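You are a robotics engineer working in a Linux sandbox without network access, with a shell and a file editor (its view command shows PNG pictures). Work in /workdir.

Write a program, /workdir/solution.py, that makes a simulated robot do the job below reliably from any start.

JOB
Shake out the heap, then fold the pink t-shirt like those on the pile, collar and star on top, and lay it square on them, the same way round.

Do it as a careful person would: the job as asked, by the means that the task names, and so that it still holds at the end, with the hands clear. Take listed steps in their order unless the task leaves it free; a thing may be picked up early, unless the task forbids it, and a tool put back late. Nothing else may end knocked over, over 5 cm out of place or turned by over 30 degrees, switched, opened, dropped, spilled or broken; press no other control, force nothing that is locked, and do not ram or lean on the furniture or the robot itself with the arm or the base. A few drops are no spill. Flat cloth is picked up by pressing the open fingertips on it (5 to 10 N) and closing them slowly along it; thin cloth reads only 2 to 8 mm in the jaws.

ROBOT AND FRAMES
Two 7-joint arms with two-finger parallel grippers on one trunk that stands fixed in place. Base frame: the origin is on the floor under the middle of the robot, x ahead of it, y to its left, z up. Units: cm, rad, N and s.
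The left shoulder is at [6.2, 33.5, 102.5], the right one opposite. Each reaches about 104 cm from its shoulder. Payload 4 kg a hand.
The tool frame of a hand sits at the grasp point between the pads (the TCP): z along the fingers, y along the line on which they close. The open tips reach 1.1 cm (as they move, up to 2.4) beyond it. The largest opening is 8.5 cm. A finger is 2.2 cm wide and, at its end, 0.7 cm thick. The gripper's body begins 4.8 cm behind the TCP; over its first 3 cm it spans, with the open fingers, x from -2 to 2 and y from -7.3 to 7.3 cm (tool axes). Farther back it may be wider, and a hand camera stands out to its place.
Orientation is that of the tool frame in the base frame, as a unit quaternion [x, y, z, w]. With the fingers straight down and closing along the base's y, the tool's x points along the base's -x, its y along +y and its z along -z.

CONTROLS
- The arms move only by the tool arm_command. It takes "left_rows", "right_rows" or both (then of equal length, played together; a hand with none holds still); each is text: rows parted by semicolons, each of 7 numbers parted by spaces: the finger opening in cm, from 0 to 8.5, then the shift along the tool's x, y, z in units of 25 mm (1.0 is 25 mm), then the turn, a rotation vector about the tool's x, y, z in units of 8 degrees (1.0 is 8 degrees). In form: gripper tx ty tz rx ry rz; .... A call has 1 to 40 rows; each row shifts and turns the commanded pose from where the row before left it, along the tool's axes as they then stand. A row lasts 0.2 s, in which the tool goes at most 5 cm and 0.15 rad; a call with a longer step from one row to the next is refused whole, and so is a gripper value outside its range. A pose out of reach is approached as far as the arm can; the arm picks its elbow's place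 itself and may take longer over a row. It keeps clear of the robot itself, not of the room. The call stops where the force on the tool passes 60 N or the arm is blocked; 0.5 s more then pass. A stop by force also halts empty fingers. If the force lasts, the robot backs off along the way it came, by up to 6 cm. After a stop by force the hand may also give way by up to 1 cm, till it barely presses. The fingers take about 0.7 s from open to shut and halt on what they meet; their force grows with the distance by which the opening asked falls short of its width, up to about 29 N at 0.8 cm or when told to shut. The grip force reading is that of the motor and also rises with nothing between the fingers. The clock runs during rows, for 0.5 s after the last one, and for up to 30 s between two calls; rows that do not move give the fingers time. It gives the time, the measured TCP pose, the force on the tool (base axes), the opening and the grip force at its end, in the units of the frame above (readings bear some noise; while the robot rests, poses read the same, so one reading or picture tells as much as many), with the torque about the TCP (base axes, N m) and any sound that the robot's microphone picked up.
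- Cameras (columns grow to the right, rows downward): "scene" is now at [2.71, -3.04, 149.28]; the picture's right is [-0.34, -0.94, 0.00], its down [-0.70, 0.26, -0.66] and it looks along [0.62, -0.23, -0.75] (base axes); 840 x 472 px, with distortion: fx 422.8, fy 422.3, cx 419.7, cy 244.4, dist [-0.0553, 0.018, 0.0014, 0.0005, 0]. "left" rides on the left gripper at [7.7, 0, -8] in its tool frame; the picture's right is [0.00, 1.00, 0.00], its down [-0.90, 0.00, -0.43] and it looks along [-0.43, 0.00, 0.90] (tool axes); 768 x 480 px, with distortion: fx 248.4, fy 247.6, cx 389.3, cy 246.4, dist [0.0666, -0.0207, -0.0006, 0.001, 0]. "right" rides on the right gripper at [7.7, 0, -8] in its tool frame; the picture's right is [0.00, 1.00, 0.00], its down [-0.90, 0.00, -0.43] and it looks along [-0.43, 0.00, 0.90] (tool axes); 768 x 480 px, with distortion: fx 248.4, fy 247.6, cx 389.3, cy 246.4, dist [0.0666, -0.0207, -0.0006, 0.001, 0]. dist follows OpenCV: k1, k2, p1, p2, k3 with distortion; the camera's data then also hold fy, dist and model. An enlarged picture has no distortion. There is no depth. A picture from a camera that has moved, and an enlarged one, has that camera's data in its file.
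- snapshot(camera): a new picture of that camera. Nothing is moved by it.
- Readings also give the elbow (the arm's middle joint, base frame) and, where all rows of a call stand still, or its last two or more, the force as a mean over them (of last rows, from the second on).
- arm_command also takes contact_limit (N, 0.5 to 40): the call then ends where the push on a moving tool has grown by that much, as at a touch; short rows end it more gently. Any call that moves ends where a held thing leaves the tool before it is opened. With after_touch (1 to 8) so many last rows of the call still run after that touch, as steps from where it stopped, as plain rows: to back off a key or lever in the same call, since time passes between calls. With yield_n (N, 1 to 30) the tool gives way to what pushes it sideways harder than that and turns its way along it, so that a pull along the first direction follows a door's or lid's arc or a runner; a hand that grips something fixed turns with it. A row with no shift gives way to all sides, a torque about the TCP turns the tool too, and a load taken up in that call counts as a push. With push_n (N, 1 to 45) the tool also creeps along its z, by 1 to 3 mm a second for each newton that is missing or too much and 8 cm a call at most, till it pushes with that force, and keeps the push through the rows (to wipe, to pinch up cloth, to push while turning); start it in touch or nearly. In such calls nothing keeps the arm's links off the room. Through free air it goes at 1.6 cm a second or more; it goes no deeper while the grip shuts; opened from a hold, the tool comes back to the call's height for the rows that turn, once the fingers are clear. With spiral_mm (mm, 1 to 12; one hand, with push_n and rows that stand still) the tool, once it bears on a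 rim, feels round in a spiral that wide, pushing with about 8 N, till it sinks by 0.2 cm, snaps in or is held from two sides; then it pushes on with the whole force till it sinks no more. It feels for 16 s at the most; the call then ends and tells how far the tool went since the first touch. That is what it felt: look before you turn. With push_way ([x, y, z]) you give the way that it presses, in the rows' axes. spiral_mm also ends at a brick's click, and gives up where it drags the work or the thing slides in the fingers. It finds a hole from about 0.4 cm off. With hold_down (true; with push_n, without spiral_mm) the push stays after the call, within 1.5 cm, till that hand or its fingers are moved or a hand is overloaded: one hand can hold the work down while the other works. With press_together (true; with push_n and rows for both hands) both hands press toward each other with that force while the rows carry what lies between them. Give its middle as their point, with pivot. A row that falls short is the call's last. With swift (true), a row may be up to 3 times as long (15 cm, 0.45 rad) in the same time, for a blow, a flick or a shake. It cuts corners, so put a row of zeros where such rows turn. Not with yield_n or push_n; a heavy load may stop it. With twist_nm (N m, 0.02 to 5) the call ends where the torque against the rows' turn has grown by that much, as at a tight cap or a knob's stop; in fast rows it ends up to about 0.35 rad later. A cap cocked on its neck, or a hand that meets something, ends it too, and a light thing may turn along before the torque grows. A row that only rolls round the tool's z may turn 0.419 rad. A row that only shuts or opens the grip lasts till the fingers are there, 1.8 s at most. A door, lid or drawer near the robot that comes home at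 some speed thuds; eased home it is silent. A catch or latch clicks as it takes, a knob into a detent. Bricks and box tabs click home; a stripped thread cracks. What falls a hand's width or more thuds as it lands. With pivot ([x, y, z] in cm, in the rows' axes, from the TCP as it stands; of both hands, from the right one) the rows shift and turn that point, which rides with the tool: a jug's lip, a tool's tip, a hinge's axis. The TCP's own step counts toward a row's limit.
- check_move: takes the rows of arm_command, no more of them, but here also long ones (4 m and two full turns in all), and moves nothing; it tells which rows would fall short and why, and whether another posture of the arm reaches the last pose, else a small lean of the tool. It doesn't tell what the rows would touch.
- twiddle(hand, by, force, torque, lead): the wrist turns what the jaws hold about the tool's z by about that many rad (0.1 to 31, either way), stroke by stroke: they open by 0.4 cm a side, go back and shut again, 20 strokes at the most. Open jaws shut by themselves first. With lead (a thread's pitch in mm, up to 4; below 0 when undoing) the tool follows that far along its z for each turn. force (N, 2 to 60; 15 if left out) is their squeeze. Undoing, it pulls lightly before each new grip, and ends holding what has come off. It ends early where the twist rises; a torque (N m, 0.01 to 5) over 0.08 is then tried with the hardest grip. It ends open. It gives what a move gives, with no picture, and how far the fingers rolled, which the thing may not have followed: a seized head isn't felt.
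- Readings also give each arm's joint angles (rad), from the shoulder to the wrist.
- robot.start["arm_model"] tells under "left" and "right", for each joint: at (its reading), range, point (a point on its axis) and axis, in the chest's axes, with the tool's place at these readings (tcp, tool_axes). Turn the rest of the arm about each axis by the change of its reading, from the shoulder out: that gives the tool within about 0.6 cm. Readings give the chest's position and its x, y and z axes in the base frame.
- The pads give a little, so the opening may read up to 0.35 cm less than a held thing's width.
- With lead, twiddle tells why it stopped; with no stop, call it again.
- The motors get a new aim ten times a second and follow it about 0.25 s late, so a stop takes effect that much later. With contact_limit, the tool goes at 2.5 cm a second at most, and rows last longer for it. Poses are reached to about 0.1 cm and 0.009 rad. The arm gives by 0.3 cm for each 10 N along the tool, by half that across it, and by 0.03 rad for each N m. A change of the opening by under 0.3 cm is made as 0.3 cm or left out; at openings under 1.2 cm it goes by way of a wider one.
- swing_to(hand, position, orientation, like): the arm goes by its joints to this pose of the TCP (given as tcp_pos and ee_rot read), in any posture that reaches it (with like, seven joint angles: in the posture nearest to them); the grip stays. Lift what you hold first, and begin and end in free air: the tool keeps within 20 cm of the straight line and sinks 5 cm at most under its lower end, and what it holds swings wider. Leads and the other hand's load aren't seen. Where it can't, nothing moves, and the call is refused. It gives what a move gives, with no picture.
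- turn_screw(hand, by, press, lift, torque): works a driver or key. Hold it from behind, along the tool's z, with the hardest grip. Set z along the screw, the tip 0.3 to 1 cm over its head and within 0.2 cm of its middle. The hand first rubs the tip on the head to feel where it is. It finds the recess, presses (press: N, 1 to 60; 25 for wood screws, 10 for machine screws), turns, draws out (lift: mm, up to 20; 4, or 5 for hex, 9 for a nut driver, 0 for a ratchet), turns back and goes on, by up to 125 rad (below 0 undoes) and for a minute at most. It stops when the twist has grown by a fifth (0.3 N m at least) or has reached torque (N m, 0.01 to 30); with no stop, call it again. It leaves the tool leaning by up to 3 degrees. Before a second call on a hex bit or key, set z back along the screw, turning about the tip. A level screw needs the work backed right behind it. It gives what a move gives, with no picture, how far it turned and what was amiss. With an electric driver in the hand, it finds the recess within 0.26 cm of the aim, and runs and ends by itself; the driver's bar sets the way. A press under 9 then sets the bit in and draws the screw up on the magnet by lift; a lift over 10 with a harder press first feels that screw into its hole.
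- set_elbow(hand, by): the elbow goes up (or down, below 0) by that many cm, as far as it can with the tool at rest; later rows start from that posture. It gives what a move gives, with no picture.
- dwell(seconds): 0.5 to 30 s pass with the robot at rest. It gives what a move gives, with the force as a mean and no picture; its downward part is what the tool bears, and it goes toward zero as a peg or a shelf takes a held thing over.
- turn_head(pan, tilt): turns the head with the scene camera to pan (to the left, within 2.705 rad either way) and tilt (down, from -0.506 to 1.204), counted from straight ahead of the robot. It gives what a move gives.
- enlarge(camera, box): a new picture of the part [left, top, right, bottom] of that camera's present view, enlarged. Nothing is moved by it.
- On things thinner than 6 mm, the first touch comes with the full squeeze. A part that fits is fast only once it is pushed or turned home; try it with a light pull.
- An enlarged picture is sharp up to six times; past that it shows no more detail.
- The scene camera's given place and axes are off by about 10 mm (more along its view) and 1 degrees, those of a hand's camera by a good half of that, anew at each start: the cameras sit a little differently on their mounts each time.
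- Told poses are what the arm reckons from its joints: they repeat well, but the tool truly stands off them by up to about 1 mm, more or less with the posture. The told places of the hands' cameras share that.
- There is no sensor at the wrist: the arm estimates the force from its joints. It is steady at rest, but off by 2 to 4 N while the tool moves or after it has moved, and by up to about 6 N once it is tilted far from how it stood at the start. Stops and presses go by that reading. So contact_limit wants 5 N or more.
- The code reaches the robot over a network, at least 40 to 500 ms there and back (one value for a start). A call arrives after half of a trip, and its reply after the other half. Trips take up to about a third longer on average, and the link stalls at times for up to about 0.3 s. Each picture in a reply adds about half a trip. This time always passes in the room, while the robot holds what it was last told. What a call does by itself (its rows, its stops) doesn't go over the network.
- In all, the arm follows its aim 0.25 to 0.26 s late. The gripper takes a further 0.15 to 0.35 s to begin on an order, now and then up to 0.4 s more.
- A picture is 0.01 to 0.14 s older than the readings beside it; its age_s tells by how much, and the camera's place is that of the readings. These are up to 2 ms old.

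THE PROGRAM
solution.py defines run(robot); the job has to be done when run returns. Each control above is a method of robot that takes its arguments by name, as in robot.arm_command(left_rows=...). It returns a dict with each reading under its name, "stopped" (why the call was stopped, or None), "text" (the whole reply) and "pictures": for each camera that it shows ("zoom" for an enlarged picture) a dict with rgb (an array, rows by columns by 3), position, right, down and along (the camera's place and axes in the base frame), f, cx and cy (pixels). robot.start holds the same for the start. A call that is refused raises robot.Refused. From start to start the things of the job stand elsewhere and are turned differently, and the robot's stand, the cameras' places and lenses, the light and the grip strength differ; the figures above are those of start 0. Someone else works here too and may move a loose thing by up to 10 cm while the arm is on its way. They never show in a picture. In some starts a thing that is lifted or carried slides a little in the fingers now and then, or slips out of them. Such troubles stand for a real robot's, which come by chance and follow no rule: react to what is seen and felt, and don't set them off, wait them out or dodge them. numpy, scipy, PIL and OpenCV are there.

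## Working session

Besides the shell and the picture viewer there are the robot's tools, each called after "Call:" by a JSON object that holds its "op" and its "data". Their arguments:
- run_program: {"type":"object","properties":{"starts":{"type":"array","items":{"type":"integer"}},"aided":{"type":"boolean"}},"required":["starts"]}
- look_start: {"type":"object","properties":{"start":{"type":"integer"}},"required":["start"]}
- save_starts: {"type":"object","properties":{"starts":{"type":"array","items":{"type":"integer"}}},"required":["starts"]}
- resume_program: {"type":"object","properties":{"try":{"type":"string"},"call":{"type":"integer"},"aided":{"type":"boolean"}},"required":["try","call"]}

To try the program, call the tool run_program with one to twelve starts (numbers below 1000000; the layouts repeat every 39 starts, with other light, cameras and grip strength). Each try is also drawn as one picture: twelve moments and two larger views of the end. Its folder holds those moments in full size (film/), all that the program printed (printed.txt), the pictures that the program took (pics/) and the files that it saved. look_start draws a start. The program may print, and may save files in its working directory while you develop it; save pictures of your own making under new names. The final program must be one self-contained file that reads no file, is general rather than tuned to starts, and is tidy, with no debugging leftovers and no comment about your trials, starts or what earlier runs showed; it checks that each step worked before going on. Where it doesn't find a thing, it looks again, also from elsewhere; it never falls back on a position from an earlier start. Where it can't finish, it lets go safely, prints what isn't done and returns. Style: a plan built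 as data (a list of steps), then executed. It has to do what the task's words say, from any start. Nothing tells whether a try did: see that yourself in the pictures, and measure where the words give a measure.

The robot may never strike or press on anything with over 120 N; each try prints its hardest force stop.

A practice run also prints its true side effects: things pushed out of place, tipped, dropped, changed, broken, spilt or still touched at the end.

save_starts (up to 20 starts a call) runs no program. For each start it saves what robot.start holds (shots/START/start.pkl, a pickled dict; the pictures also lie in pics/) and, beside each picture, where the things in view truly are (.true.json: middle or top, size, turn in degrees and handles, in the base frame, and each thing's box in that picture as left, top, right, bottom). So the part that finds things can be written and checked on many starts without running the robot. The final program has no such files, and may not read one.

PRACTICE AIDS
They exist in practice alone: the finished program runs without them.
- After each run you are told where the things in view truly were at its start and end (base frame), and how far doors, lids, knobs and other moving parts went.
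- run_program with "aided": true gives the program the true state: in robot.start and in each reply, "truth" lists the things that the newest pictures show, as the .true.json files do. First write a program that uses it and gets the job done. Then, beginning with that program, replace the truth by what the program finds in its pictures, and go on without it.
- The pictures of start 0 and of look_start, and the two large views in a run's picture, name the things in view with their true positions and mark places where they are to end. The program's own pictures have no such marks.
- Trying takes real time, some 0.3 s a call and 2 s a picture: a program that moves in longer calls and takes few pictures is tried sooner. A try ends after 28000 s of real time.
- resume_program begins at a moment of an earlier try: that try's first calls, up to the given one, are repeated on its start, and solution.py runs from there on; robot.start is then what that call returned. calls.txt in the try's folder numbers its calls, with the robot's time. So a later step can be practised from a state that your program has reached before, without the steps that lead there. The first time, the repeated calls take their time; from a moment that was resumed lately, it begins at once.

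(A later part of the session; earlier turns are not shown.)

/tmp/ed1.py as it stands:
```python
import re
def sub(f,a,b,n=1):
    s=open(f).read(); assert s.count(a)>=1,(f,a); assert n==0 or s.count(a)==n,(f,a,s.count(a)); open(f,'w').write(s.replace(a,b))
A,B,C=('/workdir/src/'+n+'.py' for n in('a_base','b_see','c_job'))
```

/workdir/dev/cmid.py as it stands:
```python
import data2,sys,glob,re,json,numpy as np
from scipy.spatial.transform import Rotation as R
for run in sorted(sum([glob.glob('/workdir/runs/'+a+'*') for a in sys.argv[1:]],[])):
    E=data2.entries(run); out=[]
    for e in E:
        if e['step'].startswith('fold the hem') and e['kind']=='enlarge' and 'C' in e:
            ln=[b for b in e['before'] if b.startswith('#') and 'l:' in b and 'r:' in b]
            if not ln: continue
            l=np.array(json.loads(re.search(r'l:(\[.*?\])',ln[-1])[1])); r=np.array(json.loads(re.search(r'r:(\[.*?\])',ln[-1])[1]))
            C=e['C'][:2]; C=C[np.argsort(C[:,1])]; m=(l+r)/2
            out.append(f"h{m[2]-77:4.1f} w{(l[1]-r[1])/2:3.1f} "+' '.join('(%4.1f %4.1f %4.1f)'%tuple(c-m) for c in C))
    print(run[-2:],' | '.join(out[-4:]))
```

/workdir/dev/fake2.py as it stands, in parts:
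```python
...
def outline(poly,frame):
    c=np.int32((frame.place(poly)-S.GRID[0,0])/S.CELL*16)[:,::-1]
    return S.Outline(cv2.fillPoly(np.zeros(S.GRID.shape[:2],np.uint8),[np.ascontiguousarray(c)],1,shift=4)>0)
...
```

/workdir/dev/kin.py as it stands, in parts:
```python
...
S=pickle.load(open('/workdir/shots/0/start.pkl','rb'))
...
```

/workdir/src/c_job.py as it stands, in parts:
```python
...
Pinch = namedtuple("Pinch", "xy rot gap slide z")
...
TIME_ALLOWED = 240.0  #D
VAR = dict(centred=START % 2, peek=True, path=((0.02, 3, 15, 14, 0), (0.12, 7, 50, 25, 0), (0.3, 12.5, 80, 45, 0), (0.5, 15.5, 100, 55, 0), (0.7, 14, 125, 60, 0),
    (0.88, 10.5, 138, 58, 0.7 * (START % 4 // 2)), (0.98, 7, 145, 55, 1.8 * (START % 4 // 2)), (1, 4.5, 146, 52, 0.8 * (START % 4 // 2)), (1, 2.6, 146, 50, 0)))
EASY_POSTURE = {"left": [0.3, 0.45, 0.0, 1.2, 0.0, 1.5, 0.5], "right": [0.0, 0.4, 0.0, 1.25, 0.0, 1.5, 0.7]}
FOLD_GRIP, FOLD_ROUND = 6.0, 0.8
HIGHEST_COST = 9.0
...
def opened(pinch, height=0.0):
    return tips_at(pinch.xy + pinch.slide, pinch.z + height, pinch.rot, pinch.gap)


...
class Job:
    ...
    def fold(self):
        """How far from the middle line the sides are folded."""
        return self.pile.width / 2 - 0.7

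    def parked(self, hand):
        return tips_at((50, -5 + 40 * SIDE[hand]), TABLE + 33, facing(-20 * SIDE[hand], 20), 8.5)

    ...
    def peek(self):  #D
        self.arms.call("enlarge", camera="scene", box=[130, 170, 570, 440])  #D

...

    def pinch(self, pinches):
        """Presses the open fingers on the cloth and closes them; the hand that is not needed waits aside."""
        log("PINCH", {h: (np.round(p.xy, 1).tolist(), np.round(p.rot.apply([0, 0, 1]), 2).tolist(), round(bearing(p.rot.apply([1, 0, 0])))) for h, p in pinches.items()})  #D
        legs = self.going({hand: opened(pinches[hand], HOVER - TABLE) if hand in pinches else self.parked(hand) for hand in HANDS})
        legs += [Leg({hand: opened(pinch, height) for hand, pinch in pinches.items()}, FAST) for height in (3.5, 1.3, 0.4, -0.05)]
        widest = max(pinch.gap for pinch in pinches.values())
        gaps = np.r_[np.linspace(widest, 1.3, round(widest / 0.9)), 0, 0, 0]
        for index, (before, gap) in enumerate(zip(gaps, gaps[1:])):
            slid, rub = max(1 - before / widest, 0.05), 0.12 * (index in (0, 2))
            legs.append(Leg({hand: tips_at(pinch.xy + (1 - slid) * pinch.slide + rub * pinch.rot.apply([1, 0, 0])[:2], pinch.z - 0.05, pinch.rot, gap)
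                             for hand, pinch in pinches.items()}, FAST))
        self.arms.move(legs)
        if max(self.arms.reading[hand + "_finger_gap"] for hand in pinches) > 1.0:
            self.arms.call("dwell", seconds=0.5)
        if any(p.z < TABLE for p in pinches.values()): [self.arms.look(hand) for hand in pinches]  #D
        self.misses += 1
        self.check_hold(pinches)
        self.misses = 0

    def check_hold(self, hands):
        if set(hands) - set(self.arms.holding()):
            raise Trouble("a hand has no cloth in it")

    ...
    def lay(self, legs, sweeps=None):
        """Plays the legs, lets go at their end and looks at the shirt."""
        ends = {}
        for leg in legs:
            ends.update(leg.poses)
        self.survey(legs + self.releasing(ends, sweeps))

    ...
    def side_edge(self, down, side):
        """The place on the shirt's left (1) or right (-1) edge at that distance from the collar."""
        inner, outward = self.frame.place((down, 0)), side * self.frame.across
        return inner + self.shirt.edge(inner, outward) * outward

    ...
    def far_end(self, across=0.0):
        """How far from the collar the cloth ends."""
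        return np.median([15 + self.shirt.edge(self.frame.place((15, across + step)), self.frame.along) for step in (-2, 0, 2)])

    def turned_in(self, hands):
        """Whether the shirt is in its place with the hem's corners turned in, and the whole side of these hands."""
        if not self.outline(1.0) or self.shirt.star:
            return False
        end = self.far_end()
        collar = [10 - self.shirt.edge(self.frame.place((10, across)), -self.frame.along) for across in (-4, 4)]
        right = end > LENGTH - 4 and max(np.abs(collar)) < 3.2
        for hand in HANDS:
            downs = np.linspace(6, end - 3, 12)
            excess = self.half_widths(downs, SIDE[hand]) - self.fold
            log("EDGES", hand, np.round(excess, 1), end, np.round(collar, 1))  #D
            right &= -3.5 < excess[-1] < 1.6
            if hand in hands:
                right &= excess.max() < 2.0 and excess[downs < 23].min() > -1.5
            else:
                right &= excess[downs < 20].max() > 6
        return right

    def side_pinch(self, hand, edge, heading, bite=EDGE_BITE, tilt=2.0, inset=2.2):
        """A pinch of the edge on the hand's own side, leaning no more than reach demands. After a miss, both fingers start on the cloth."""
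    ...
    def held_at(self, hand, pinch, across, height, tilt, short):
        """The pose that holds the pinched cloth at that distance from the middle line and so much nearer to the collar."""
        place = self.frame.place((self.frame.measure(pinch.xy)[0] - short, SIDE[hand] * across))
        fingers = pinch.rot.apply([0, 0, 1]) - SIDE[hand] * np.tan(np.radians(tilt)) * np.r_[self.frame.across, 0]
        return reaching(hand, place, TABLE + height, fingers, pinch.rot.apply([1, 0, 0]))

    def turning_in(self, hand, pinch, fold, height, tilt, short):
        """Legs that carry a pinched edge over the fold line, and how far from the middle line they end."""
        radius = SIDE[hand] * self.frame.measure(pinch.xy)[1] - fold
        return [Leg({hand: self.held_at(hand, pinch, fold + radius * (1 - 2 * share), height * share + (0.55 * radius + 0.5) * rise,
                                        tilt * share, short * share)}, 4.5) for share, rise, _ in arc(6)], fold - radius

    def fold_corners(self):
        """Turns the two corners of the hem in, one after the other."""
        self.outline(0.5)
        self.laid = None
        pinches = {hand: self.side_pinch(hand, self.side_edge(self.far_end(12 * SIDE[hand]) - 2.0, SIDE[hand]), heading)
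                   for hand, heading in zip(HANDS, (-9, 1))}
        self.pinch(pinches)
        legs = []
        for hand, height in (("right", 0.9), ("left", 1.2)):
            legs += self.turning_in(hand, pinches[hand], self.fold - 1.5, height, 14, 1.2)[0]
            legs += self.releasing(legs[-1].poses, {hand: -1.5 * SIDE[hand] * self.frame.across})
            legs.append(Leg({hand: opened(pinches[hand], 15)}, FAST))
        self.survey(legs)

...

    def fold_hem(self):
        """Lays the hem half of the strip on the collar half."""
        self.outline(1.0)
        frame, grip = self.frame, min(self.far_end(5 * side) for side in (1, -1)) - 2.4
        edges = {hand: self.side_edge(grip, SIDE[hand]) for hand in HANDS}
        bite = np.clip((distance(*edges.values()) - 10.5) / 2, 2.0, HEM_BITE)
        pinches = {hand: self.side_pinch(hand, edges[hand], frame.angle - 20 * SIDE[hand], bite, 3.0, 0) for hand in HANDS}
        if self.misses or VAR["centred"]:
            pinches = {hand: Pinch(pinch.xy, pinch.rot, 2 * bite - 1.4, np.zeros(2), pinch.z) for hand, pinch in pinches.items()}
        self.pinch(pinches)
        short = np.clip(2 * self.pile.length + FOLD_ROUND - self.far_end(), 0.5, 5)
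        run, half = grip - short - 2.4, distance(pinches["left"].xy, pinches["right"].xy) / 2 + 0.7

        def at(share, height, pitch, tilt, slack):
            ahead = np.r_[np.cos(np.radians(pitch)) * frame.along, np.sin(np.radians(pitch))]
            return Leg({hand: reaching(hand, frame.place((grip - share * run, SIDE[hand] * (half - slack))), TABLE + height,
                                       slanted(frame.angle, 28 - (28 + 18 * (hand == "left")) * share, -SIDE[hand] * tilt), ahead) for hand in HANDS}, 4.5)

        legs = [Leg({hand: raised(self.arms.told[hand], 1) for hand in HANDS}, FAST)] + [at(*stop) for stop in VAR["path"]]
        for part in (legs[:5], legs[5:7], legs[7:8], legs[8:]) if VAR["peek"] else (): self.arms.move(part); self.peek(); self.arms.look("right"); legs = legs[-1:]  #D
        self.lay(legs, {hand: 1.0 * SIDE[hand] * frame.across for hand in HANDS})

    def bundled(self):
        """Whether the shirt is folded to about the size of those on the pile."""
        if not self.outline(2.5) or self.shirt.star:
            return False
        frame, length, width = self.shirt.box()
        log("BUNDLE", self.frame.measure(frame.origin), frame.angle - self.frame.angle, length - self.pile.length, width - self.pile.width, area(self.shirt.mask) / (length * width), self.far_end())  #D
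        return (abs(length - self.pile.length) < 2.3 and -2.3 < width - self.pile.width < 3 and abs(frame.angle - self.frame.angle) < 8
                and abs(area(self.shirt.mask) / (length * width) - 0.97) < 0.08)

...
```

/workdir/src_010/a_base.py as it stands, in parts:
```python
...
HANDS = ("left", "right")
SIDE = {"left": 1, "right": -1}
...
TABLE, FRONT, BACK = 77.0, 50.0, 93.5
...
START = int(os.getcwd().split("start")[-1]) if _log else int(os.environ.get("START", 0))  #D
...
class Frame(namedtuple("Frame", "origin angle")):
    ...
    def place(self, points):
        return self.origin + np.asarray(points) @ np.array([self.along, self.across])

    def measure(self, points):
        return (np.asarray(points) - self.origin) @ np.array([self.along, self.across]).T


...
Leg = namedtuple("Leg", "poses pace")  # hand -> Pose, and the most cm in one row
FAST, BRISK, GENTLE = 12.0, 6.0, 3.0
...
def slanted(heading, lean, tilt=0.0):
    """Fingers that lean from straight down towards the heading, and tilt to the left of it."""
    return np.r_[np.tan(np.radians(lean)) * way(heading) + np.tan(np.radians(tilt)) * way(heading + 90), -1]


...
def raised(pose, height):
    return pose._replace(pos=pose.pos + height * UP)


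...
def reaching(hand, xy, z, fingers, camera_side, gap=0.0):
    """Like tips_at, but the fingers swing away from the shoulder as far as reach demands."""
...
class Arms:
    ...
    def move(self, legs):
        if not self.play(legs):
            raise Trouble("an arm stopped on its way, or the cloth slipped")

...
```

View /workdir/view/mid.png

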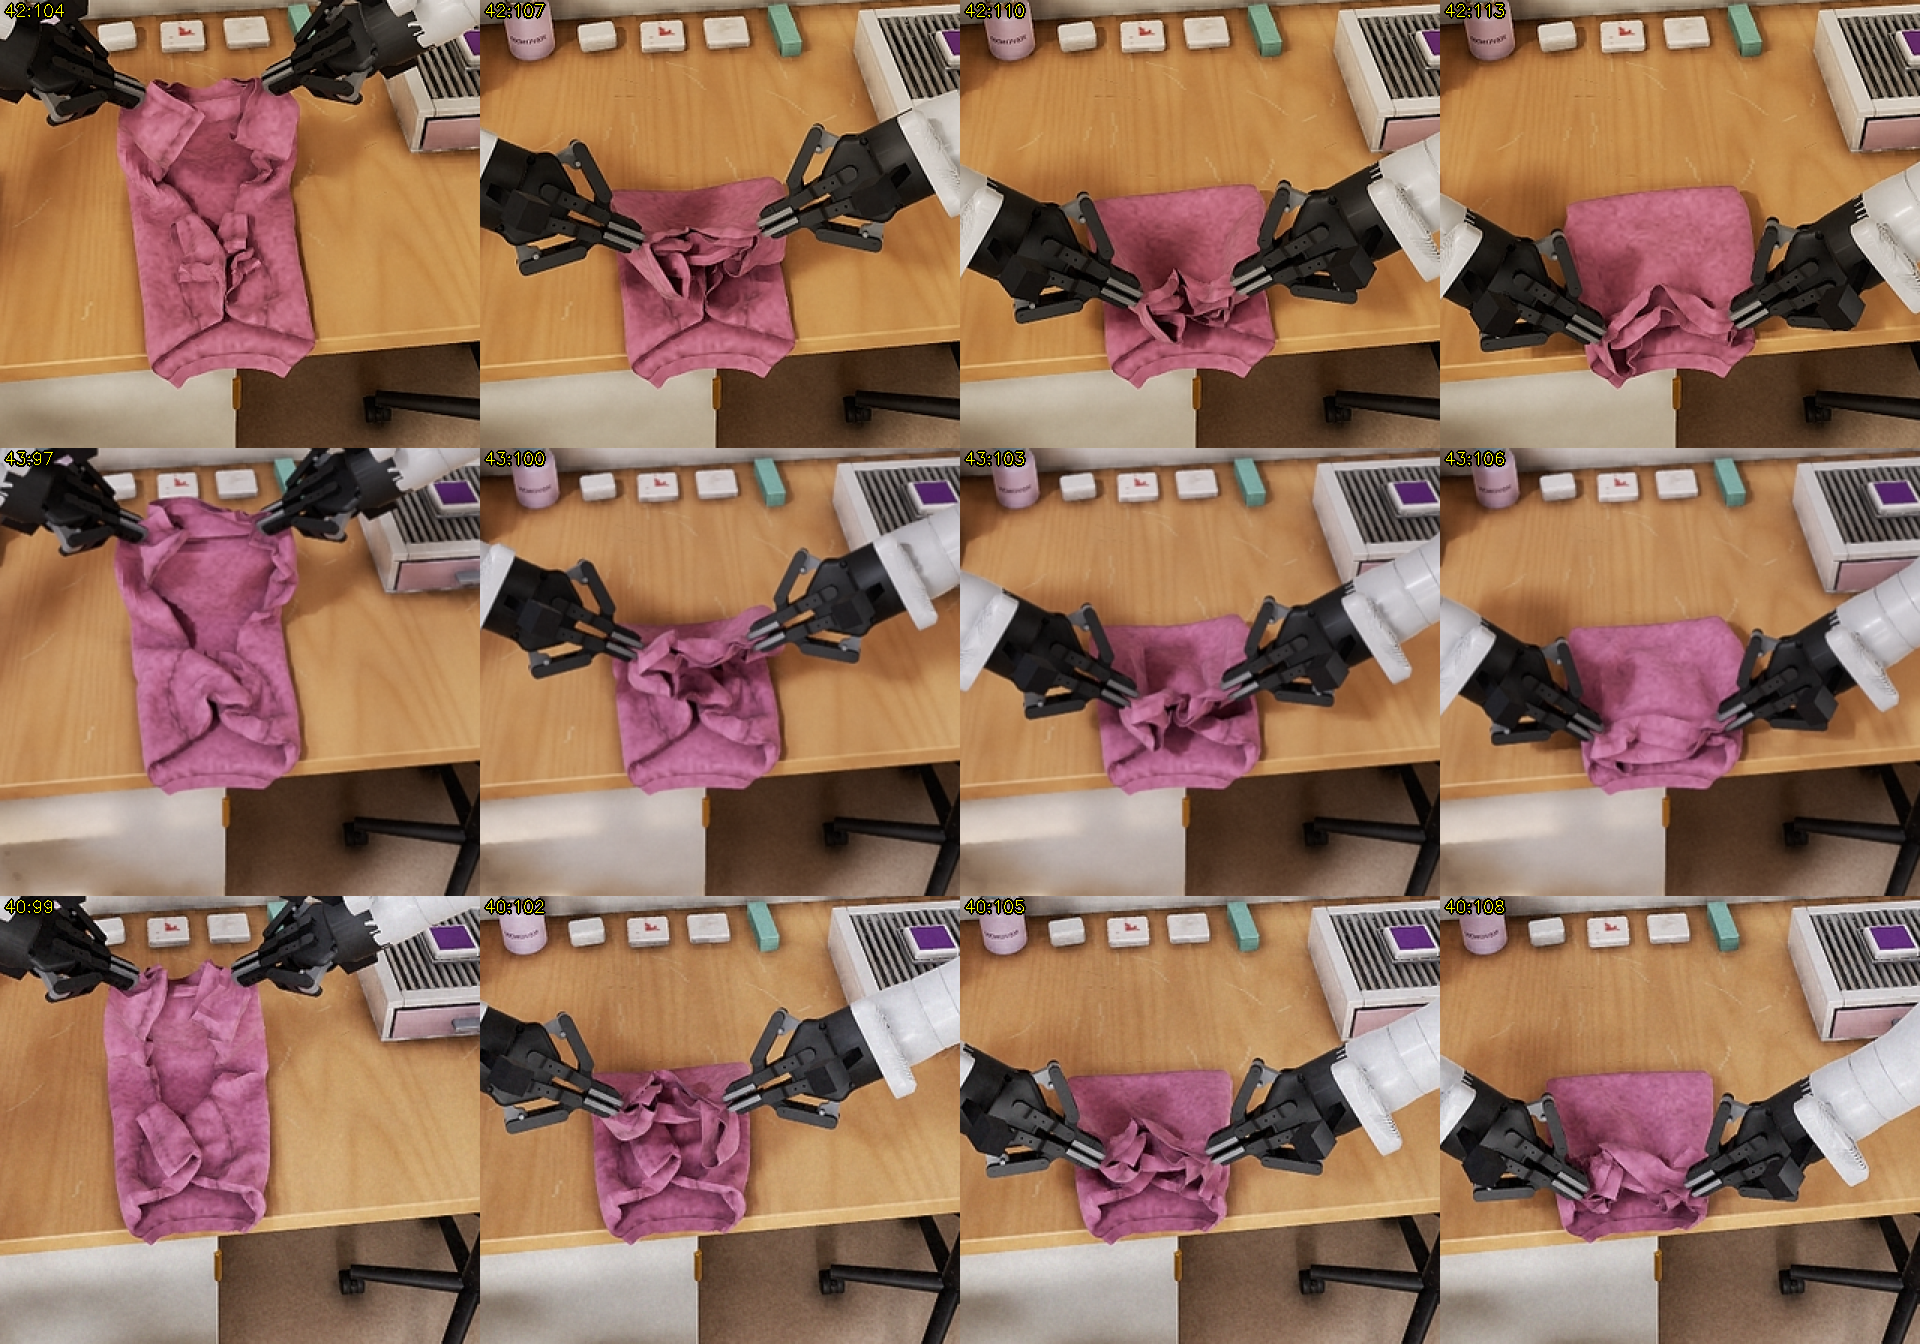

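```bash
cd /workdir/dev && cat t4.py fake2.py; cat ../src/build.py
```

```text
from fake2 import *
if 'v' not in sys.argv: S.log=lambda *a:None
for py,yaw,px,n in ((22.5,0,65.5,22),(39,-8,68,0),(39,11,68,13),(25,-11,68,39),(23.4,5,66,24),(26,7,67,24),(28,0,66,24)):
  for sl in ('full',):
    print('==',py,yaw,sl); R,J=job(py,yaw,px,n); F=S.Frame(J.lane.place((S.HEM_X-44.5,0)),J.lane.angle); J.holds=['hem']
    R.tag='forwards'; J.lay_forwards(27)
    J.now=outline(body(sl,sl),F); assert J.lies_flat(); T=[R.t]; J.flap_edge=lambda h:9.9
    R.tag='corners'; J.fold_corners(); T.append(R.t)
    R.tag='right'; J.fold_side('right',1.4); T.append(R.t); J.now=outline(body(sl,'in'),F)
    R.tag='left'; J.fold_side('left',2.2); T.append(R.t); J.now=outline(body('in','in'),F)
    R.tag='hem'; J.fold_hem(); T.append(R.t); J.now=outline(body('in','in',22.5),F)
    R.tag='stack'; J.stack(); J.clear_hands(); T.append(R.t); print('   times',np.diff(T).round(), F.origin.round(1), round(F.angle,1))
"""Kinematic stand-in with persistent commanded pose; pictures come from an earlier run, outlines from a list."""
import pickle, copy, sys, numpy as np, cv2
from scipy.spatial.transform import Rotation as Rot
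import kin, data
sys.path.insert(0,'/workdir')
import solution as S
from fake import segd
class Fake:
    class Refused(Exception): pass
    def __init__(s,n=0):
        s.start=pickle.load(open(f'/workdir/shots/{n}/start.pkl','rb')); s.r=copy.deepcopy(s.start); s.r.pop('pictures'); s.t=0
        s.q={h:np.array(s.start[h+'_joint angles']) for h in S.HANDS}
        s.cmd={h:(np.array(s.r[h+'_tcp_pos']),Rot.from_quat(s.r[h+'_ee_rot'])) for h in S.HANDS}; s.tag=''; s.boxes=[S.EXTRACTOR,S.MIRROR,S.SUNDRIES]
    def out(s): s.r['time_s']=round(s.t,1); return dict(s.r,text='',stopped=None,pictures={c:s.start['pictures'][c] for c in ('left','right','scene')})
    def caps(s,h):
        p,R,P,_=kin.fk(h,s.q[h]); z=R[:,2]; x=R[:,0]; y=R[:,1]
        return [(P[1],P[3],5.5),(P[3],P[5],5),(P[5],p-z*12,4.7),(p-z*6-y*4,p-z*6+y*4,2.4),(p-z*9.5+x*7.7-y*3,p-z*9.5+x*7.7+y*3,2.3),(p-z*5,p+z*1.2,1.2)]
    def arm_command(s,swift=False,**k):
        H=[h for h in S.HANDS if h+'_rows' in k]
        rows={h:[list(map(float,x.split())) for x in k[h+'_rows'].split(';')] for h in H}
        n=len(rows[H[0]]); assert n<=40 and all(len(r)==n for r in rows.values()); worst=(0,); gap=(99,); q5=(9,); room=(99,); q7=(0,); jump=(0,)
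        for i in range(n):
            for h in H:
                r=rows[h][i]; p,R=s.cmd[h]; f=3 if swift else 1
                assert 0<=r[0]<=8.5 and np.linalg.norm(r[1:4])*2.5<=5*f+1e-3 and np.radians(np.linalg.norm(r[4:])*8)<=.15*f+1e-4,r
                p=p+R.apply(np.array(r[1:4])*2.5); R=R*Rot.from_rotvec(np.radians(np.array(r[4:])*8)); s.cmd[h]=(p,R)
                q0=s.q[h]; q1=q0.copy(); q1[4]*=0.6; s.q[h],e=kin.ik(h,q1,p,R,20); info=(h,i,p.round().tolist(),s.q[h].round(2).tolist())
                worst=max(worst,(round(e,1),*info)); q5=min(q5,(round(s.q[h][5],2),*info)); q7=max(q7,(round(abs(s.q[h][6]),2),*info)); jump=max(jump,(round(abs(s.q[h]-q0).max(),2),*info))
                t=np.linspace(0,1,6)[:,None]
                room=min(room,(round(min(S.gap_to_boxes((a+(b-a)*t,r),s.boxes) for a,b,r in s.caps(h)),1),*info))
                s.r[h+'_tcp_pos']=p.round(2).tolist(); s.r[h+'_ee_rot']=list(R.as_quat()); s.r[h+'_finger_gap']=max(r[0],.3); s.r[h+'_joint angles']=s.q[h].round(3).tolist()
            gap=min(gap,(round(min(segd(a,b,c,d)-r1-r2 for a,b,r1 in s.caps('left') for c,d,r2 in s.caps('right')),1),i,*[s.cmd[h][0].round().tolist() for h in S.HANDS]))
        for bad,name,v in ((worst[0]>.3,'IK',worst),(q5[0]<.25,'wrist',q5),(gap[0]<3.5,'gap',gap),(room[0]<1,'room',room),(q7[0]>2.85,'q7',q7),(jump[0]>.9,'jump',jump)):
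            if bad: print('   !!!',s.tag,name,*v)
        s.t+=.7+.2*n; return s.out()
    def swing_to(s,hand,position,orientation,like):
        R=Rot.from_quat(orientation); s.q[hand],e=kin.ik(hand,like,position,R,100); s.cmd[hand]=(np.array(position),R); s.t+=3
        s.r[hand+'_tcp_pos']=position; s.r[hand+'_ee_rot']=orientation; s.r[hand+'_joint angles']=s.q[hand].round(3).tolist()
        if 'v' in sys.argv: print(hand,s.q[hand].round(2),e)
        return s.out()
    def __getattr__(s,n): return lambda **k: s.out()
def outline(poly,frame):
    c=np.int32((frame.place(poly)-S.GRID[0,0])/S.CELL*16)[:,::-1]
    return S.Outline(cv2.fillPoly(np.zeros(S.GRID.shape[:2],np.uint8),[np.ascontiguousarray(c)],1,shift=4)>0)
def body(l,r,hem=44.5):
    half={'full':[(1.4,2),(0,5.2),(4.6,13.6),(11.5,24.7),(19.8,19),(18.6,15.5),(hem,15.5)],'tuck':[(1.4,2),(0,5.2),(4.6,13.6),(8.7,20.5),(18.6,15.5),(hem,15.5)],'in':[(1.4,2),(0,5.2),(2.3,9.3),(hem,9.3)]}
    return np.array(half[l]+[(d,-v) for d,v in half[r][::-1]])
def job(py,yaw=0,px=66.5,n=0):
    R=Fake(n); J=S.Job(R); J.pile=P=S.Pile(S.Frame(np.array([px,py]),yaw),21.9,18.6,81.0,np.array([px,py]),np.array([[px,py]])); J.now=None
    S.find_shirt=lambda *a,**k:J.now; S.find_pile=lambda *a:P; S.mount_error=lambda p:np.zeros(6); S.pile_top=lambda a,b:81.; S.stacked_neatly=lambda a,b:True
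    J.star=False; S.hanging=lambda p,t:(J.length,J.star); J.length=40
    J.now=outline(body('tuck','tuck'),S.Frame(np.array([47,-5]),0)); J.look_round(); c=S.pile_corners(P); R.boxes=R.boxes+[(np.r_[c.min(0)+1,77],np.r_[c.max(0)-1,81])]; return R,J
import sys,re
s=''.join(open(f'/workdir/src/{n}.py').read() for n in ('a_base','b_see','c_job'))
if 'final' in sys.argv:
    s=''.join(l for l in s.splitlines(True) if not l.rstrip().endswith('#D'))
    s=re.sub(r'\n{4,}','\n\n\n',s); s=re.sub(r'\n\n\n(    def |    # -|    @)',r'\n\n\1',s)
open('/workdir/solution.py','w').write(s)
```

```bash
cd /workdir
python - <<'E'
exec(open('/tmp/ed1.py').read())
s=open(C).read()
a=s.index('VAR = dict('); b=s.index('EASY_POSTURE =')
s=s[:a]+'''RISE = ((0, 1.4, 10, 38, 0.3), (0.03, 3.5, 20, 40, 0.3), (0.12, 7, 50, 42, 0.3), (0.3, 12.5, 80, 48, 0.3))
VAR = dict(centred=START % 4 == 2, peek=True, **(
    dict(creases=dict(right=5.6, left=4.3), bites=dict(right=3.4, left=2.6), path=RISE + ((0.5, 15, 100, 55, 0.3), (0.7, 13, 125, 60, 0.3), (0.86, 8.5, 140, 60, 0.3), (0.95, 5.5, 145, 55, 0.6), (0.99, 3.8, 146, 52, 1.0), (1, 2.6, 146, 50, 1.3))) if START % 2 == 0 else
    dict(creases=dict(right=6.2, left=6.2), bites=dict(right=2.3, left=2.3), path=RISE + ((0.5, 15.5, 100, 55, -0.5), (0.74, 14, 127, 60, -2), (0.95, 9, 143, 60, -2.4), (0.98, 6.7, 145, 58, -0.4), (1, 4.5, 146, 55, 1.3), (1, 2.6, 146, 50, 2.2))) if START % 4 == 1 else
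    dict(creases=dict(right=6.2, left=6.2), bites=dict(right=2.3, left=2.3), path=RISE + ((0.5, 15.5, 100, 55, -0.5), (0.7, 13.5, 125, 60, -2), (0.85, 8.5, 140, 60, -2.4), (0.92, 6.2, 143, 58, -0.4), (0.98, 4, 146, 55, 1.3), (1, 2.6, 146, 50, 2.2)))))
'''+s[b:]
open(C,'w').write(s)
sub(C,'FOLD_GRIP, FOLD_ROUND = 6.0, 0.8','FOLD_GRIP, FOLD_ROUND = 6.0, 2.8')
sub(C,'''    def pinch(self, pinches):
        """Presses the open fingers on the cloth and closes them; the hand that is not needed waits aside."""''','''    def pinch(self, pinches, waiting=None):
        """Presses the open fingers on the cloth and closes them; a hand that is not needed waits in the given pose, or aside."""''')
sub(C,'if hand in pinches else self.parked(hand) for hand in HANDS})','if hand in pinches else waiting or self.parked(hand) for hand in HANDS})')
sub(C,'right &= -3.5 < excess[-1] < 1.6','right &= -5 < excess[-1] < 1.0')
sub(C,'''        for hand, height in (("right", 0.9), ("left", 1.2)):
            legs += self.turning_in(hand, pinches[hand], self.fold - 1.5, height, 14, 1.2)[0]''','''        for hand, height in (("right", 0.9), ("left", 1.5)):
            legs += self.turning_in(hand, pinches[hand], VAR["creases"][hand], height, 14, 1.5)[0]''')
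s=open(C).read()
a=s.index('    def fold_hem(self):'); b=s.index('    def bundled(self):')
s=s[:a]+'''    def fold_hem(self):
        """Lays the hem half of the strip on the collar half."""
        self.outline(1.0)
        frame, grip = self.frame, min(self.far_end(2 * side) for side in (1, -1)) - 2.9
        pinches = {hand: self.side_pinch(hand, self.side_edge(grip, SIDE[hand]), frame.angle - 20 * SIDE[hand], VAR["bites"][hand], 3.0, 0) for hand in HANDS}
        if self.misses or VAR["centred"]:
            pinches = {hand: Pinch(pinch.xy, pinch.rot, 2 * pinch.gap - 3.6, np.zeros(2), pinch.z) for hand, pinch in pinches.items()}
        short = np.clip(2 * self.pile.length + FOLD_ROUND - self.far_end(), 0.5, 5)
        run = grip - short - 2.9
        acrosses = {hand: frame.measure(pinches[hand].xy)[1] for hand in HANDS}

        def at(share, height, pitch, tilt, spread):
            ahead = np.r_[np.cos(np.radians(pitch)) * frame.along, np.sin(np.radians(pitch))]
            middle = np.mean(list(acrosses.values())) * share
            return Leg({hand: reaching(hand, frame.place((grip - share * run, acrosses[hand] - middle + SIDE[hand] * spread)), TABLE + height,
                                       slanted(frame.angle, 28 - (28 + 18 * (hand == "left")) * share, -SIDE[hand] * tilt), ahead) for hand in HANDS}, 4.5)

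        legs = [at(*stop) for stop in VAR["path"]]
        self.pinch({"right": pinches["right"]}, raised(at(0, 12, 10, 20, 7).poses["left"]._replace(gap=4.0), 0))
        self.arms.move([Leg({"right": raised(self.arms.told["right"], 0.8)}, FAST), Leg({"right": legs[0].poses["right"]}, BRISK)])
        self.pinch({"left": pinches["left"]}, legs[0].poses["right"])
        self.check_hold(HANDS)
        legs.insert(0, Leg({"left": raised(self.arms.told["left"], 0.8)}, FAST))
        for part in (legs[:6], legs[6:8], legs[8:9], legs[9:]) if VAR["peek"] else (): self.arms.move(part); self.peek(); legs = legs[-1:]  #D
        self.lay(legs, {hand: 1.0 * SIDE[hand] * frame.across for hand in HANDS})

'''+s[b:]
open(C,'w').write(s)
E
python src/build.py; cd dev; python - <<'E'
s=open('fake2.py').read()
s=s.replace("'in':[(1.4,2),(0,5.2),(2.3,9.3),(hem,9.3)]","'in':[(1.4,2),(0,5.2),(2.3,9.3),(22,9.3),(hem,9.3 if hem<30 else np.mean(list(S.VAR['creases'].values()))+.7)]")
open('fake2.py','w').write(s)
E
for n in 0 2 1; do echo START $n; START=$n python t4.py 2>&1 | cut -c1-170; done
```

```text
START 0
== 22.5 0 full
   !!! corners gap 0.8 12 [85.0, 8.0, 79.0] [85.0, -3.0, 81.0]
   !!! hem gap 2.4 9 [85.0, -2.0, 79.0] [87.0, -10.0, 81.0]
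   !!! hem gap 2.2 0 [85.0, -2.0, 80.0] [87.0, -10.0, 81.0]
   times [12. 13. 12. 21. 20.] [ 46.1 -11.7] 8.0
== 39 -8 full
   !!! corners gap 1.1 32 [87.0, -9.0, 93.0] [89.0, -18.0, 94.0]
   !!! hem gap 3.2 0 [87.0, 2.0, 80.0] [89.0, -8.0, 81.0]
   times [13. 13. 12. 21. 21.] [47.7 -3. ] 0.0
== 39 11 full
   !!! corners gap 1.1 32 [87.0, -9.0, 93.0] [89.0, -18.0, 94.0]
   !!! hem gap 3.2 0 [87.0, 2.0, 80.0] [89.0, -8.0, 81.0]
   times [13. 13. 12. 21. 21.] [47.7 -3. ] 0.0
== 25 -11 full
   !!! corners gap 0.7 12 [85.0, 8.0, 79.0] [86.0, -2.0, 81.0]
   !!! hem gap 2.5 9 [85.0, -2.0, 79.0] [87.0, -11.0, 81.0]
   !!! hem gap 2.2 0 [85.0, -2.0, 80.0] [87.0, -11.0, 81.0]
   !!! stack room 0.1 left 15 [78.0, 31.0, 105.0] [-0.46, 1.02, -0.85, 0.64, 0.04, 1.35, -1.19]
   !!! stack room 0.2 left 0 [77.0, 31.0, 102.0] [-0.45, 1.04, -0.82, 0.65, 0.03, 1.35, -1.19]
   times [13. 13. 12. 21. 20.] [ 46.3 -11. ] 7.1
== 23.4 5 full
   !!! corners gap 0.8 12 [85.0, 8.0, 79.0] [86.0, -3.0, 81.0]
   !!! hem gap 2.4 9 [85.0, -2.0, 79.0] [87.0, -10.0, 81.0]
   !!! hem gap 2.2 0 [85.0, -2.0, 80.0] [87.0, -10.0, 81.0]
   times [12. 13. 12. 21. 20.] [ 46.1 -11.7] 8.0
== 26 7 full
   !!! corners gap 1.1 12 [87.0, 8.0, 79.0] [87.0, -3.0, 81.0]
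   !!! hem gap 3.2 9 [86.0, -1.0, 79.0] [88.0, -11.0, 81.0]
   !!! hem gap 3.0 0 [86.0, -1.0, 80.0] [88.0, -11.0, 81.0]
   times [13. 13. 12. 21. 20.] [46.7 -9.1] 4.6
== 28 0 full
   !!! corners gap 1.4 12 [89.0, 8.0, 79.0] [88.0, -3.0, 81.0]
   !!! hem gap 3.4 0 [87.0, -1.0, 80.0] [89.0, -10.0, 81.0]
   times [13. 13. 12. 21. 20.] [47.7 -5.5] 0.0
START 2
== 22.5 0 full
   !!! corners gap 0.8 12 [85.0, 8.0, 79.0] [85.0, -3.0, 81.0]
   !!! hem gap 1.9 1 [85.0, -2.0, 83.0] [87.0, -10.0, 81.0]
   !!! hem gap 2.2 0 [85.0, -2.0, 80.0] [87.0, -10.0, 81.0]
   times [12. 13. 12. 22. 20.] [ 46.1 -11.7] 8.0
== 39 -8 full
   !!! corners gap 1.1 32 [87.0, -9.0, 93.0] [89.0, -18.0, 94.0]
   !!! hem gap 2.8 2 [88.0, 1.0, 83.0] [89.0, -8.0, 81.0]
   !!! hem gap 3.2 0 [87.0, 2.0, 80.0] [89.0, -8.0, 81.0]
   times [13. 13. 12. 22. 21.] [47.7 -3. ] 0.0
== 39 11 full
   !!! corners gap 1.1 32 [87.0, -9.0, 93.0] [89.0, -18.0, 94.0]
   !!! hem gap 2.8 2 [88.0, 1.0, 83.0] [89.0, -8.0, 81.0]
   !!! hem gap 3.2 0 [87.0, 2.0, 80.0] [89.0, -8.0, 81.0]
   times [13. 13. 12. 22. 21.] [47.7 -3. ] 0.0
== 25 -11 full
   !!! corners gap 0.7 12 [85.0, 8.0, 79.0] [86.0, -2.0, 81.0]
   !!! hem gap 1.9 1 [85.0, -2.0, 83.0] [87.0, -11.0, 81.0]
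   !!! hem gap 2.2 0 [85.0, -2.0, 80.0] [87.0, -11.0, 81.0]
   !!! stack room 0.1 left 15 [78.0, 31.0, 105.0] [-0.46, 1.02, -0.85, 0.64, 0.04, 1.35, -1.19]
   !!! stack room 0.2 left 0 [77.0, 31.0, 102.0] [-0.45, 1.04, -0.82, 0.65, 0.03, 1.35, -1.19]
   times [13. 13. 12. 21. 20.] [ 46.3 -11. ] 7.1
== 23.4 5 full
   !!! corners gap 0.8 12 [85.0, 8.0, 79.0] [86.0, -3.0, 81.0]
   !!! hem gap 1.9 1 [85.0, -2.0, 83.0] [87.0, -10.0, 81.0]
   !!! hem gap 2.2 0 [85.0, -2.0, 80.0] [87.0, -10.0, 81.0]
   times [12. 13. 12. 22. 20.] [ 46.1 -11.7] 8.0
== 26 7 full
   !!! corners gap 1.1 12 [87.0, 8.0, 79.0] [87.0, -3.0, 81.0]
   !!! hem gap 2.7 1 [86.0, -1.0, 83.0] [88.0, -11.0, 81.0]
   !!! hem gap 3.0 0 [86.0, -1.0, 80.0] [88.0, -11.0, 81.0]
   times [13. 13. 12. 21. 20.] [46.7 -9.1] 4.6
== 28 0 full
   !!! corners gap 1.4 12 [89.0, 8.0, 79.0] [88.0, -3.0, 81.0]
   !!! hem gap 3.0 2 [88.0, -1.0, 83.0] [89.0, -10.0, 81.0]
   !!! hem gap 3.4 0 [87.0, -1.0, 80.0] [89.0, -10.0, 81.0]
   times [13. 13. 12. 22. 20.] [47.7 -5.5] 0.0
START 1
== 22.5 0 full
   !!! corners gap 1.9 12 [85.0, 8.0, 79.0] [86.0, -4.0, 81.0]
   !!! hem q7 2.86 right 6 [52.0, -21.0, 84.0] [-0.77, 1.17, -1.0, 1.63, 0.06, 0.89, 2.86]
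   times [12. 13. 12. 21. 20.] [ 46.1 -11.7] 8.0
== 39 -8 full
   !!! corners gap 2.5 12 [89.0, 11.0, 79.0] [88.0, -1.0, 81.0]
   !!! hem room 0.6 left 6 [88.0, 4.0, 83.0] [0.03, 1.34, -0.56, 0.56, -0.13, 0.79, 0.13]
   times [12. 13. 12. 21. 21.] [47.7 -3. ] 0.0
== 39 11 full
   !!! corners gap 2.5 12 [89.0, 11.0, 79.0] [88.0, -1.0, 81.0]
   !!! hem room 0.6 left 6 [88.0, 4.0, 83.0] [0.03, 1.34, -0.56, 0.56, -0.13, 0.79, 0.13]
   times [12. 13. 12. 21. 21.] [47.7 -3. ] 0.0
== 25 -11 full
   !!! corners gap 1.8 12 [85.0, 8.0, 79.0] [86.0, -4.0, 81.0]
   !!! stack room 0.1 left 15 [78.0, 31.0, 105.0] [-0.46, 1.02, -0.85, 0.64, 0.04, 1.35, -1.19]
   !!! stack room 0.2 left 0 [77.0, 31.0, 102.0] [-0.45, 1.04, -0.82, 0.65, 0.03, 1.35, -1.19]
   times [12. 13. 12. 21. 20.] [ 46.3 -11. ] 7.1
== 23.4 5 full
   !!! corners gap 1.9 12 [85.0, 8.0, 79.0] [86.0, -4.0, 81.0]
   !!! hem q7 2.86 right 6 [52.0, -21.0, 84.0] [-0.77, 1.17, -1.0, 1.63, 0.06, 0.89, 2.86]
   times [12. 13. 12. 21. 20.] [ 46.1 -11.7] 8.0
== 26 7 full
   !!! corners gap 2.2 12 [87.0, 8.0, 79.0] [87.0, -4.0, 81.0]
   times [12. 13. 12. 21. 20.] [46.7 -9.1] 4.6
== 28 0 full
   !!! corners gap 2.4 12 [89.0, 8.0, 79.0] [88.0, -4.0, 81.0]
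   times [12. 13. 12. 21. 20.] [47.7 -5.5] 0.0
```

```bash
cd /workdir && python - <<'E'
exec(open('/tmp/ed1.py').read())
sub(C,'RISE = ((0, 1.4, 10, 38, 0.3), (0.03, 3.5, 20, 40, 0.3), (0.12, 7, 50, 42, 0.3), (0.3, 12.5, 80, 48, 0.3))','RISE = ((0, 1.8, 5, 50, 0.4), (0.03, 3.8, 20, 50, 0.4), (0.12, 7, 50, 50, 0.3), (0.3, 12.5, 80, 52, 0.3))')
sub(C,'146','143',0); sub(C,', 145, ',', 142, ',0); sub(C,'(0.95, 9, 143','(0.95, 9, 140'); sub(C,'(0.92, 6.2, 143','(0.92, 6.2, 141'); sub(C,', 140, 60, 0.3',', 138, 60, 0.3'); sub(C,'(0.85, 8.5, 140','(0.85, 8.5, 138')
sub(C,'''        legs = []
        for hand, height in (("right", 0.9), ("left", 1.5)):''','''        legs = [Leg({"left": self.held_at("left", pinches["left"], self.frame.measure(pinches["left"].xy)[1], 0.5, 22, 0)}, FAST)]
        for hand, height in (("right", 0.9), ("left", 1.5)):''')
sub(C,'''            legs.append(Leg({hand: opened(pinches[hand], 15)}, FAST))''','''            legs.append(Leg({hand: self.held_at(hand, pinches[hand], 19, 17, 14, 3)._replace(gap=4.0)}, FAST))''')
E
python src/build.py; cd dev; for n in 0 2 1 3; do echo START $n; START=$n python t4.py 2>&1 | cut -c1-170 | grep -v "times\|stack"; done
```

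```text
START 0
== 22.5 0 full
   !!! corners room 0.3 left 37 [81.0, 13.0, 97.0] [0.05, 0.9, -0.27, 0.88, -0.05, 0.9, 0.05]
== 39 -8 full
   !!! corners room -2.4 left 38 [86.0, 17.0, 97.0] [-0.01, 0.99, -0.3, 0.72, -0.06, 0.92, 0.14]
   !!! hem room -0.3 left 6 [89.0, 3.0, 81.0] [-0.04, 1.44, -0.71, 0.58, -0.22, 0.68, 0.12]
== 39 11 full
   !!! corners room -2.4 left 38 [86.0, 17.0, 97.0] [-0.01, 0.99, -0.3, 0.72, -0.06, 0.92, 0.14]
   !!! hem room -0.3 left 6 [89.0, 3.0, 81.0] [-0.04, 1.44, -0.71, 0.58, -0.22, 0.68, 0.12]
== 25 -11 full
   !!! corners gap 3.4 13 [85.0, 9.0, 80.0] [86.0, -2.0, 81.0]
   !!! corners room -0.0 left 38 [82.0, 14.0, 97.0] [0.04, 0.9, -0.27, 0.9, -0.06, 0.85, 0.06]
== 23.4 5 full
   !!! corners room 0.3 left 37 [81.0, 13.0, 97.0] [0.05, 0.9, -0.27, 0.88, -0.05, 0.9, 0.05]
== 26 7 full
   !!! corners room -0.2 left 38 [83.0, 14.0, 97.0] [0.04, 0.92, -0.28, 0.86, -0.06, 0.85, 0.08]
== 28 0 full
   !!! corners room -1.4 left 38 [86.0, 14.0, 97.0] [0.03, 0.97, -0.29, 0.78, -0.06, 0.83, 0.12]
START 2
== 22.5 0 full
   !!! corners room 0.3 left 37 [81.0, 13.0, 97.0] [0.05, 0.9, -0.27, 0.88, -0.05, 0.9, 0.05]
   !!! hem gap 3.4 1 [85.0, -2.0, 83.0] [87.0, -11.0, 81.0]
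== 39 -8 full
   !!! corners room -2.4 left 38 [86.0, 17.0, 97.0] [-0.01, 0.99, -0.3, 0.72, -0.06, 0.92, 0.14]
   !!! hem room -0.3 left 6 [89.0, 3.0, 81.0] [-0.04, 1.44, -0.71, 0.58, -0.22, 0.68, 0.13]
== 39 11 full
   !!! corners room -2.4 left 38 [86.0, 17.0, 97.0] [-0.01, 0.99, -0.3, 0.72, -0.06, 0.92, 0.14]
   !!! hem room -0.3 left 6 [89.0, 3.0, 81.0] [-0.04, 1.44, -0.71, 0.58, -0.22, 0.68, 0.13]
== 25 -11 full
   !!! corners gap 3.4 13 [85.0, 9.0, 80.0] [86.0, -2.0, 81.0]
   !!! corners room -0.0 left 38 [82.0, 14.0, 97.0] [0.04, 0.9, -0.27, 0.9, -0.06, 0.85, 0.06]
   !!! hem gap 3.4 1 [85.0, -2.0, 83.0] [87.0, -11.0, 81.0]
== 23.4 5 full
   !!! corners room 0.3 left 37 [81.0, 13.0, 97.0] [0.05, 0.9, -0.27, 0.88, -0.05, 0.9, 0.05]
   !!! hem gap 3.4 1 [85.0, -2.0, 83.0] [87.0, -11.0, 81.0]
== 26 7 full
   !!! corners room -0.2 left 38 [83.0, 14.0, 97.0] [0.04, 0.92, -0.28, 0.86, -0.06, 0.85, 0.08]
== 28 0 full
   !!! corners room -1.4 left 38 [86.0, 14.0, 97.0] [0.03, 0.97, -0.29, 0.78, -0.06, 0.83, 0.12]
START 1
== 22.5 0 full
   !!! corners room 0.3 left 36 [81.0, 13.0, 97.0] [0.05, 0.9, -0.26, 0.88, -0.06, 0.9, 0.05]
== 39 -8 full
   !!! corners room -2.4 left 36 [86.0, 17.0, 97.0] [-0.01, 0.99, -0.3, 0.72, -0.06, 0.92, 0.14]
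   !!! hem room -0.8 left 6 [89.0, 4.0, 81.0] [-0.06, 1.44, -0.71, 0.6, -0.22, 0.69, 0.14]
== 39 11 full
   !!! corners room -2.4 left 36 [86.0, 17.0, 97.0] [-0.01, 0.99, -0.3, 0.72, -0.06, 0.92, 0.14]
   !!! hem room -0.8 left 6 [89.0, 4.0, 81.0] [-0.06, 1.44, -0.71, 0.6, -0.22, 0.69, 0.14]
== 25 -11 full
   !!! corners room -0.0 left 36 [82.0, 14.0, 97.0] [0.04, 0.9, -0.27, 0.9, -0.06, 0.86, 0.07]
== 23.4 5 full
   !!! corners room 0.3 left 36 [81.0, 13.0, 97.0] [0.05, 0.9, -0.26, 0.88, -0.06, 0.9, 0.05]
== 26 7 full
   !!! corners room -0.2 left 36 [83.0, 14.0, 97.0] [0.04, 0.92, -0.27, 0.86, -0.06, 0.85, 0.08]
== 28 0 full
   !!! corners room -1.4 left 36 [86.0, 14.0, 97.0] [0.03, 0.97, -0.29, 0.78, -0.07, 0.83, 0.12]
   !!! hem room 0.2 left 6 [89.0, 2.0, 81.0] [-0.02, 1.45, -0.7, 0.56, -0.22, 0.68, 0.11]
START 3
== 22.5 0 full
   !!! corners room 0.3 left 36 [81.0, 13.0, 97.0] [0.05, 0.9, -0.26, 0.88, -0.06, 0.9, 0.05]
== 39 -8 full
   !!! corners room -2.4 left 36 [86.0, 17.0, 97.0] [-0.01, 0.99, -0.3, 0.72, -0.06, 0.92, 0.14]
   !!! hem room -0.8 left 6 [89.0, 4.0, 81.0] [-0.06, 1.44, -0.71, 0.6, -0.22, 0.69, 0.14]
== 39 11 full
   !!! corners room -2.4 left 36 [86.0, 17.0, 97.0] [-0.01, 0.99, -0.3, 0.72, -0.06, 0.92, 0.14]
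   !!! hem room -0.8 left 6 [89.0, 4.0, 81.0] [-0.06, 1.44, -0.71, 0.6, -0.22, 0.69, 0.14]
== 25 -11 full
   !!! corners room -0.0 left 36 [82.0, 14.0, 97.0] [0.04, 0.9, -0.27, 0.9, -0.06, 0.86, 0.07]
== 23.4 5 full
   !!! corners room 0.3 left 36 [81.0, 13.0, 97.0] [0.05, 0.9, -0.26, 0.88, -0.06, 0.9, 0.05]
== 26 7 full
   !!! corners room -0.2 left 36 [83.0, 14.0, 97.0] [0.04, 0.92, -0.27, 0.86, -0.06, 0.85, 0.08]
== 28 0 full
   !!! corners room -1.4 left 36 [86.0, 14.0, 97.0] [0.03, 0.97, -0.29, 0.78, -0.07, 0.83, 0.12]
   !!! hem room 0.2 left 6 [89.0, 2.0, 81.0] [-0.02, 1.45, -0.7, 0.56, -0.22, 0.68, 0.11]
```

```bash
cd /workdir && python - <<'E'
exec(open('/tmp/ed1.py').read())
sub(C,'''            legs.append(Leg({hand: self.held_at(hand, pinches[hand], 19, 17, 14, 3)._replace(gap=4.0)}, FAST))''','''            legs.append(Leg({hand: self.held_at(hand, pinches[hand], 19 if hand == "right" else 4, 17, 14, 3)._replace(gap=4.0)}, FAST))''')
sub(C,'''            return Leg({hand: reaching(hand, frame.place((grip - share * run, acrosses[hand] - middle + SIDE[hand] * spread)), TABLE + height,
                                       slanted(frame.angle, 28 - (28 + 18 * (hand == "left")) * share, -SIDE[hand] * tilt), ahead) for hand in HANDS}, 4.5)''','''            fingers = {"left": slanted(frame.angle, 28 - 46 * share, -min(tilt, 25 + 120 * share)), "right": slanted(frame.angle, 28 - 28 * share, tilt)}
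            return Leg({hand: reaching(hand, frame.place((grip - share * run, acrosses[hand] - middle + SIDE[hand] * spread)), TABLE + height,
                                       fingers[hand], ahead) for hand in HANDS}, 4.5)''')
sub(C,'raised(at(0, 12, 10, 20, 7).poses["left"]._replace(gap=4.0), 0))','at(0.1, 12, 10, 15, 7).poses["left"]._replace(gap=4.0))')
E
python src/build.py; cd dev; for n in 0 2 1 3; do echo START $n; START=$n python t4.py 2>&1 | cut -c1-170 | grep -v "times\|stack\|^=="; done
```

```text
START 0
   !!! corners room -2.3 left 0 [89.0, 12.0, 80.0] [0.01, 1.3, -0.35, 0.62, -0.19, 0.73, 0.33]
   !!! corners room -2.3 left 0 [89.0, 12.0, 80.0] [0.01, 1.3, -0.35, 0.62, -0.19, 0.73, 0.33]
   !!! corners gap 3.4 13 [85.0, 9.0, 80.0] [86.0, -2.0, 81.0]
   !!! corners room -0.5 left 0 [89.0, 9.0, 80.0] [0.04, 1.29, -0.36, 0.67, -0.18, 0.65, 0.32]
START 2
   !!! hem gap 3.4 1 [85.0, -2.0, 83.0] [87.0, -11.0, 81.0]
   !!! corners room -2.3 left 0 [89.0, 12.0, 80.0] [0.01, 1.3, -0.35, 0.62, -0.19, 0.73, 0.33]
   !!! corners room -2.3 left 0 [89.0, 12.0, 80.0] [0.01, 1.3, -0.35, 0.62, -0.19, 0.73, 0.33]
   !!! corners gap 3.4 13 [85.0, 9.0, 80.0] [86.0, -2.0, 81.0]
   !!! hem gap 3.4 1 [85.0, -2.0, 83.0] [87.0, -11.0, 81.0]
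   !!! hem gap 3.4 1 [85.0, -2.0, 83.0] [87.0, -11.0, 81.0]
   !!! corners room -0.5 left 0 [89.0, 9.0, 80.0] [0.04, 1.29, -0.36, 0.67, -0.18, 0.65, 0.32]
START 1
   !!! corners room -2.3 left 0 [89.0, 12.0, 80.0] [0.01, 1.3, -0.35, 0.62, -0.19, 0.73, 0.33]
   !!! corners room -2.3 left 0 [89.0, 12.0, 80.0] [0.01, 1.3, -0.35, 0.62, -0.19, 0.73, 0.33]
   !!! corners room -0.5 left 0 [89.0, 9.0, 80.0] [0.04, 1.29, -0.36, 0.67, -0.18, 0.65, 0.32]
START 3
   !!! corners room -2.3 left 0 [89.0, 12.0, 80.0] [0.01, 1.3, -0.35, 0.62, -0.19, 0.73, 0.33]
   !!! corners room -2.3 left 0 [89.0, 12.0, 80.0] [0.01, 1.3, -0.35, 0.62, -0.19, 0.73, 0.33]
   !!! corners room -0.5 left 0 [89.0, 9.0, 80.0] [0.04, 1.29, -0.36, 0.67, -0.18, 0.65, 0.32]
```

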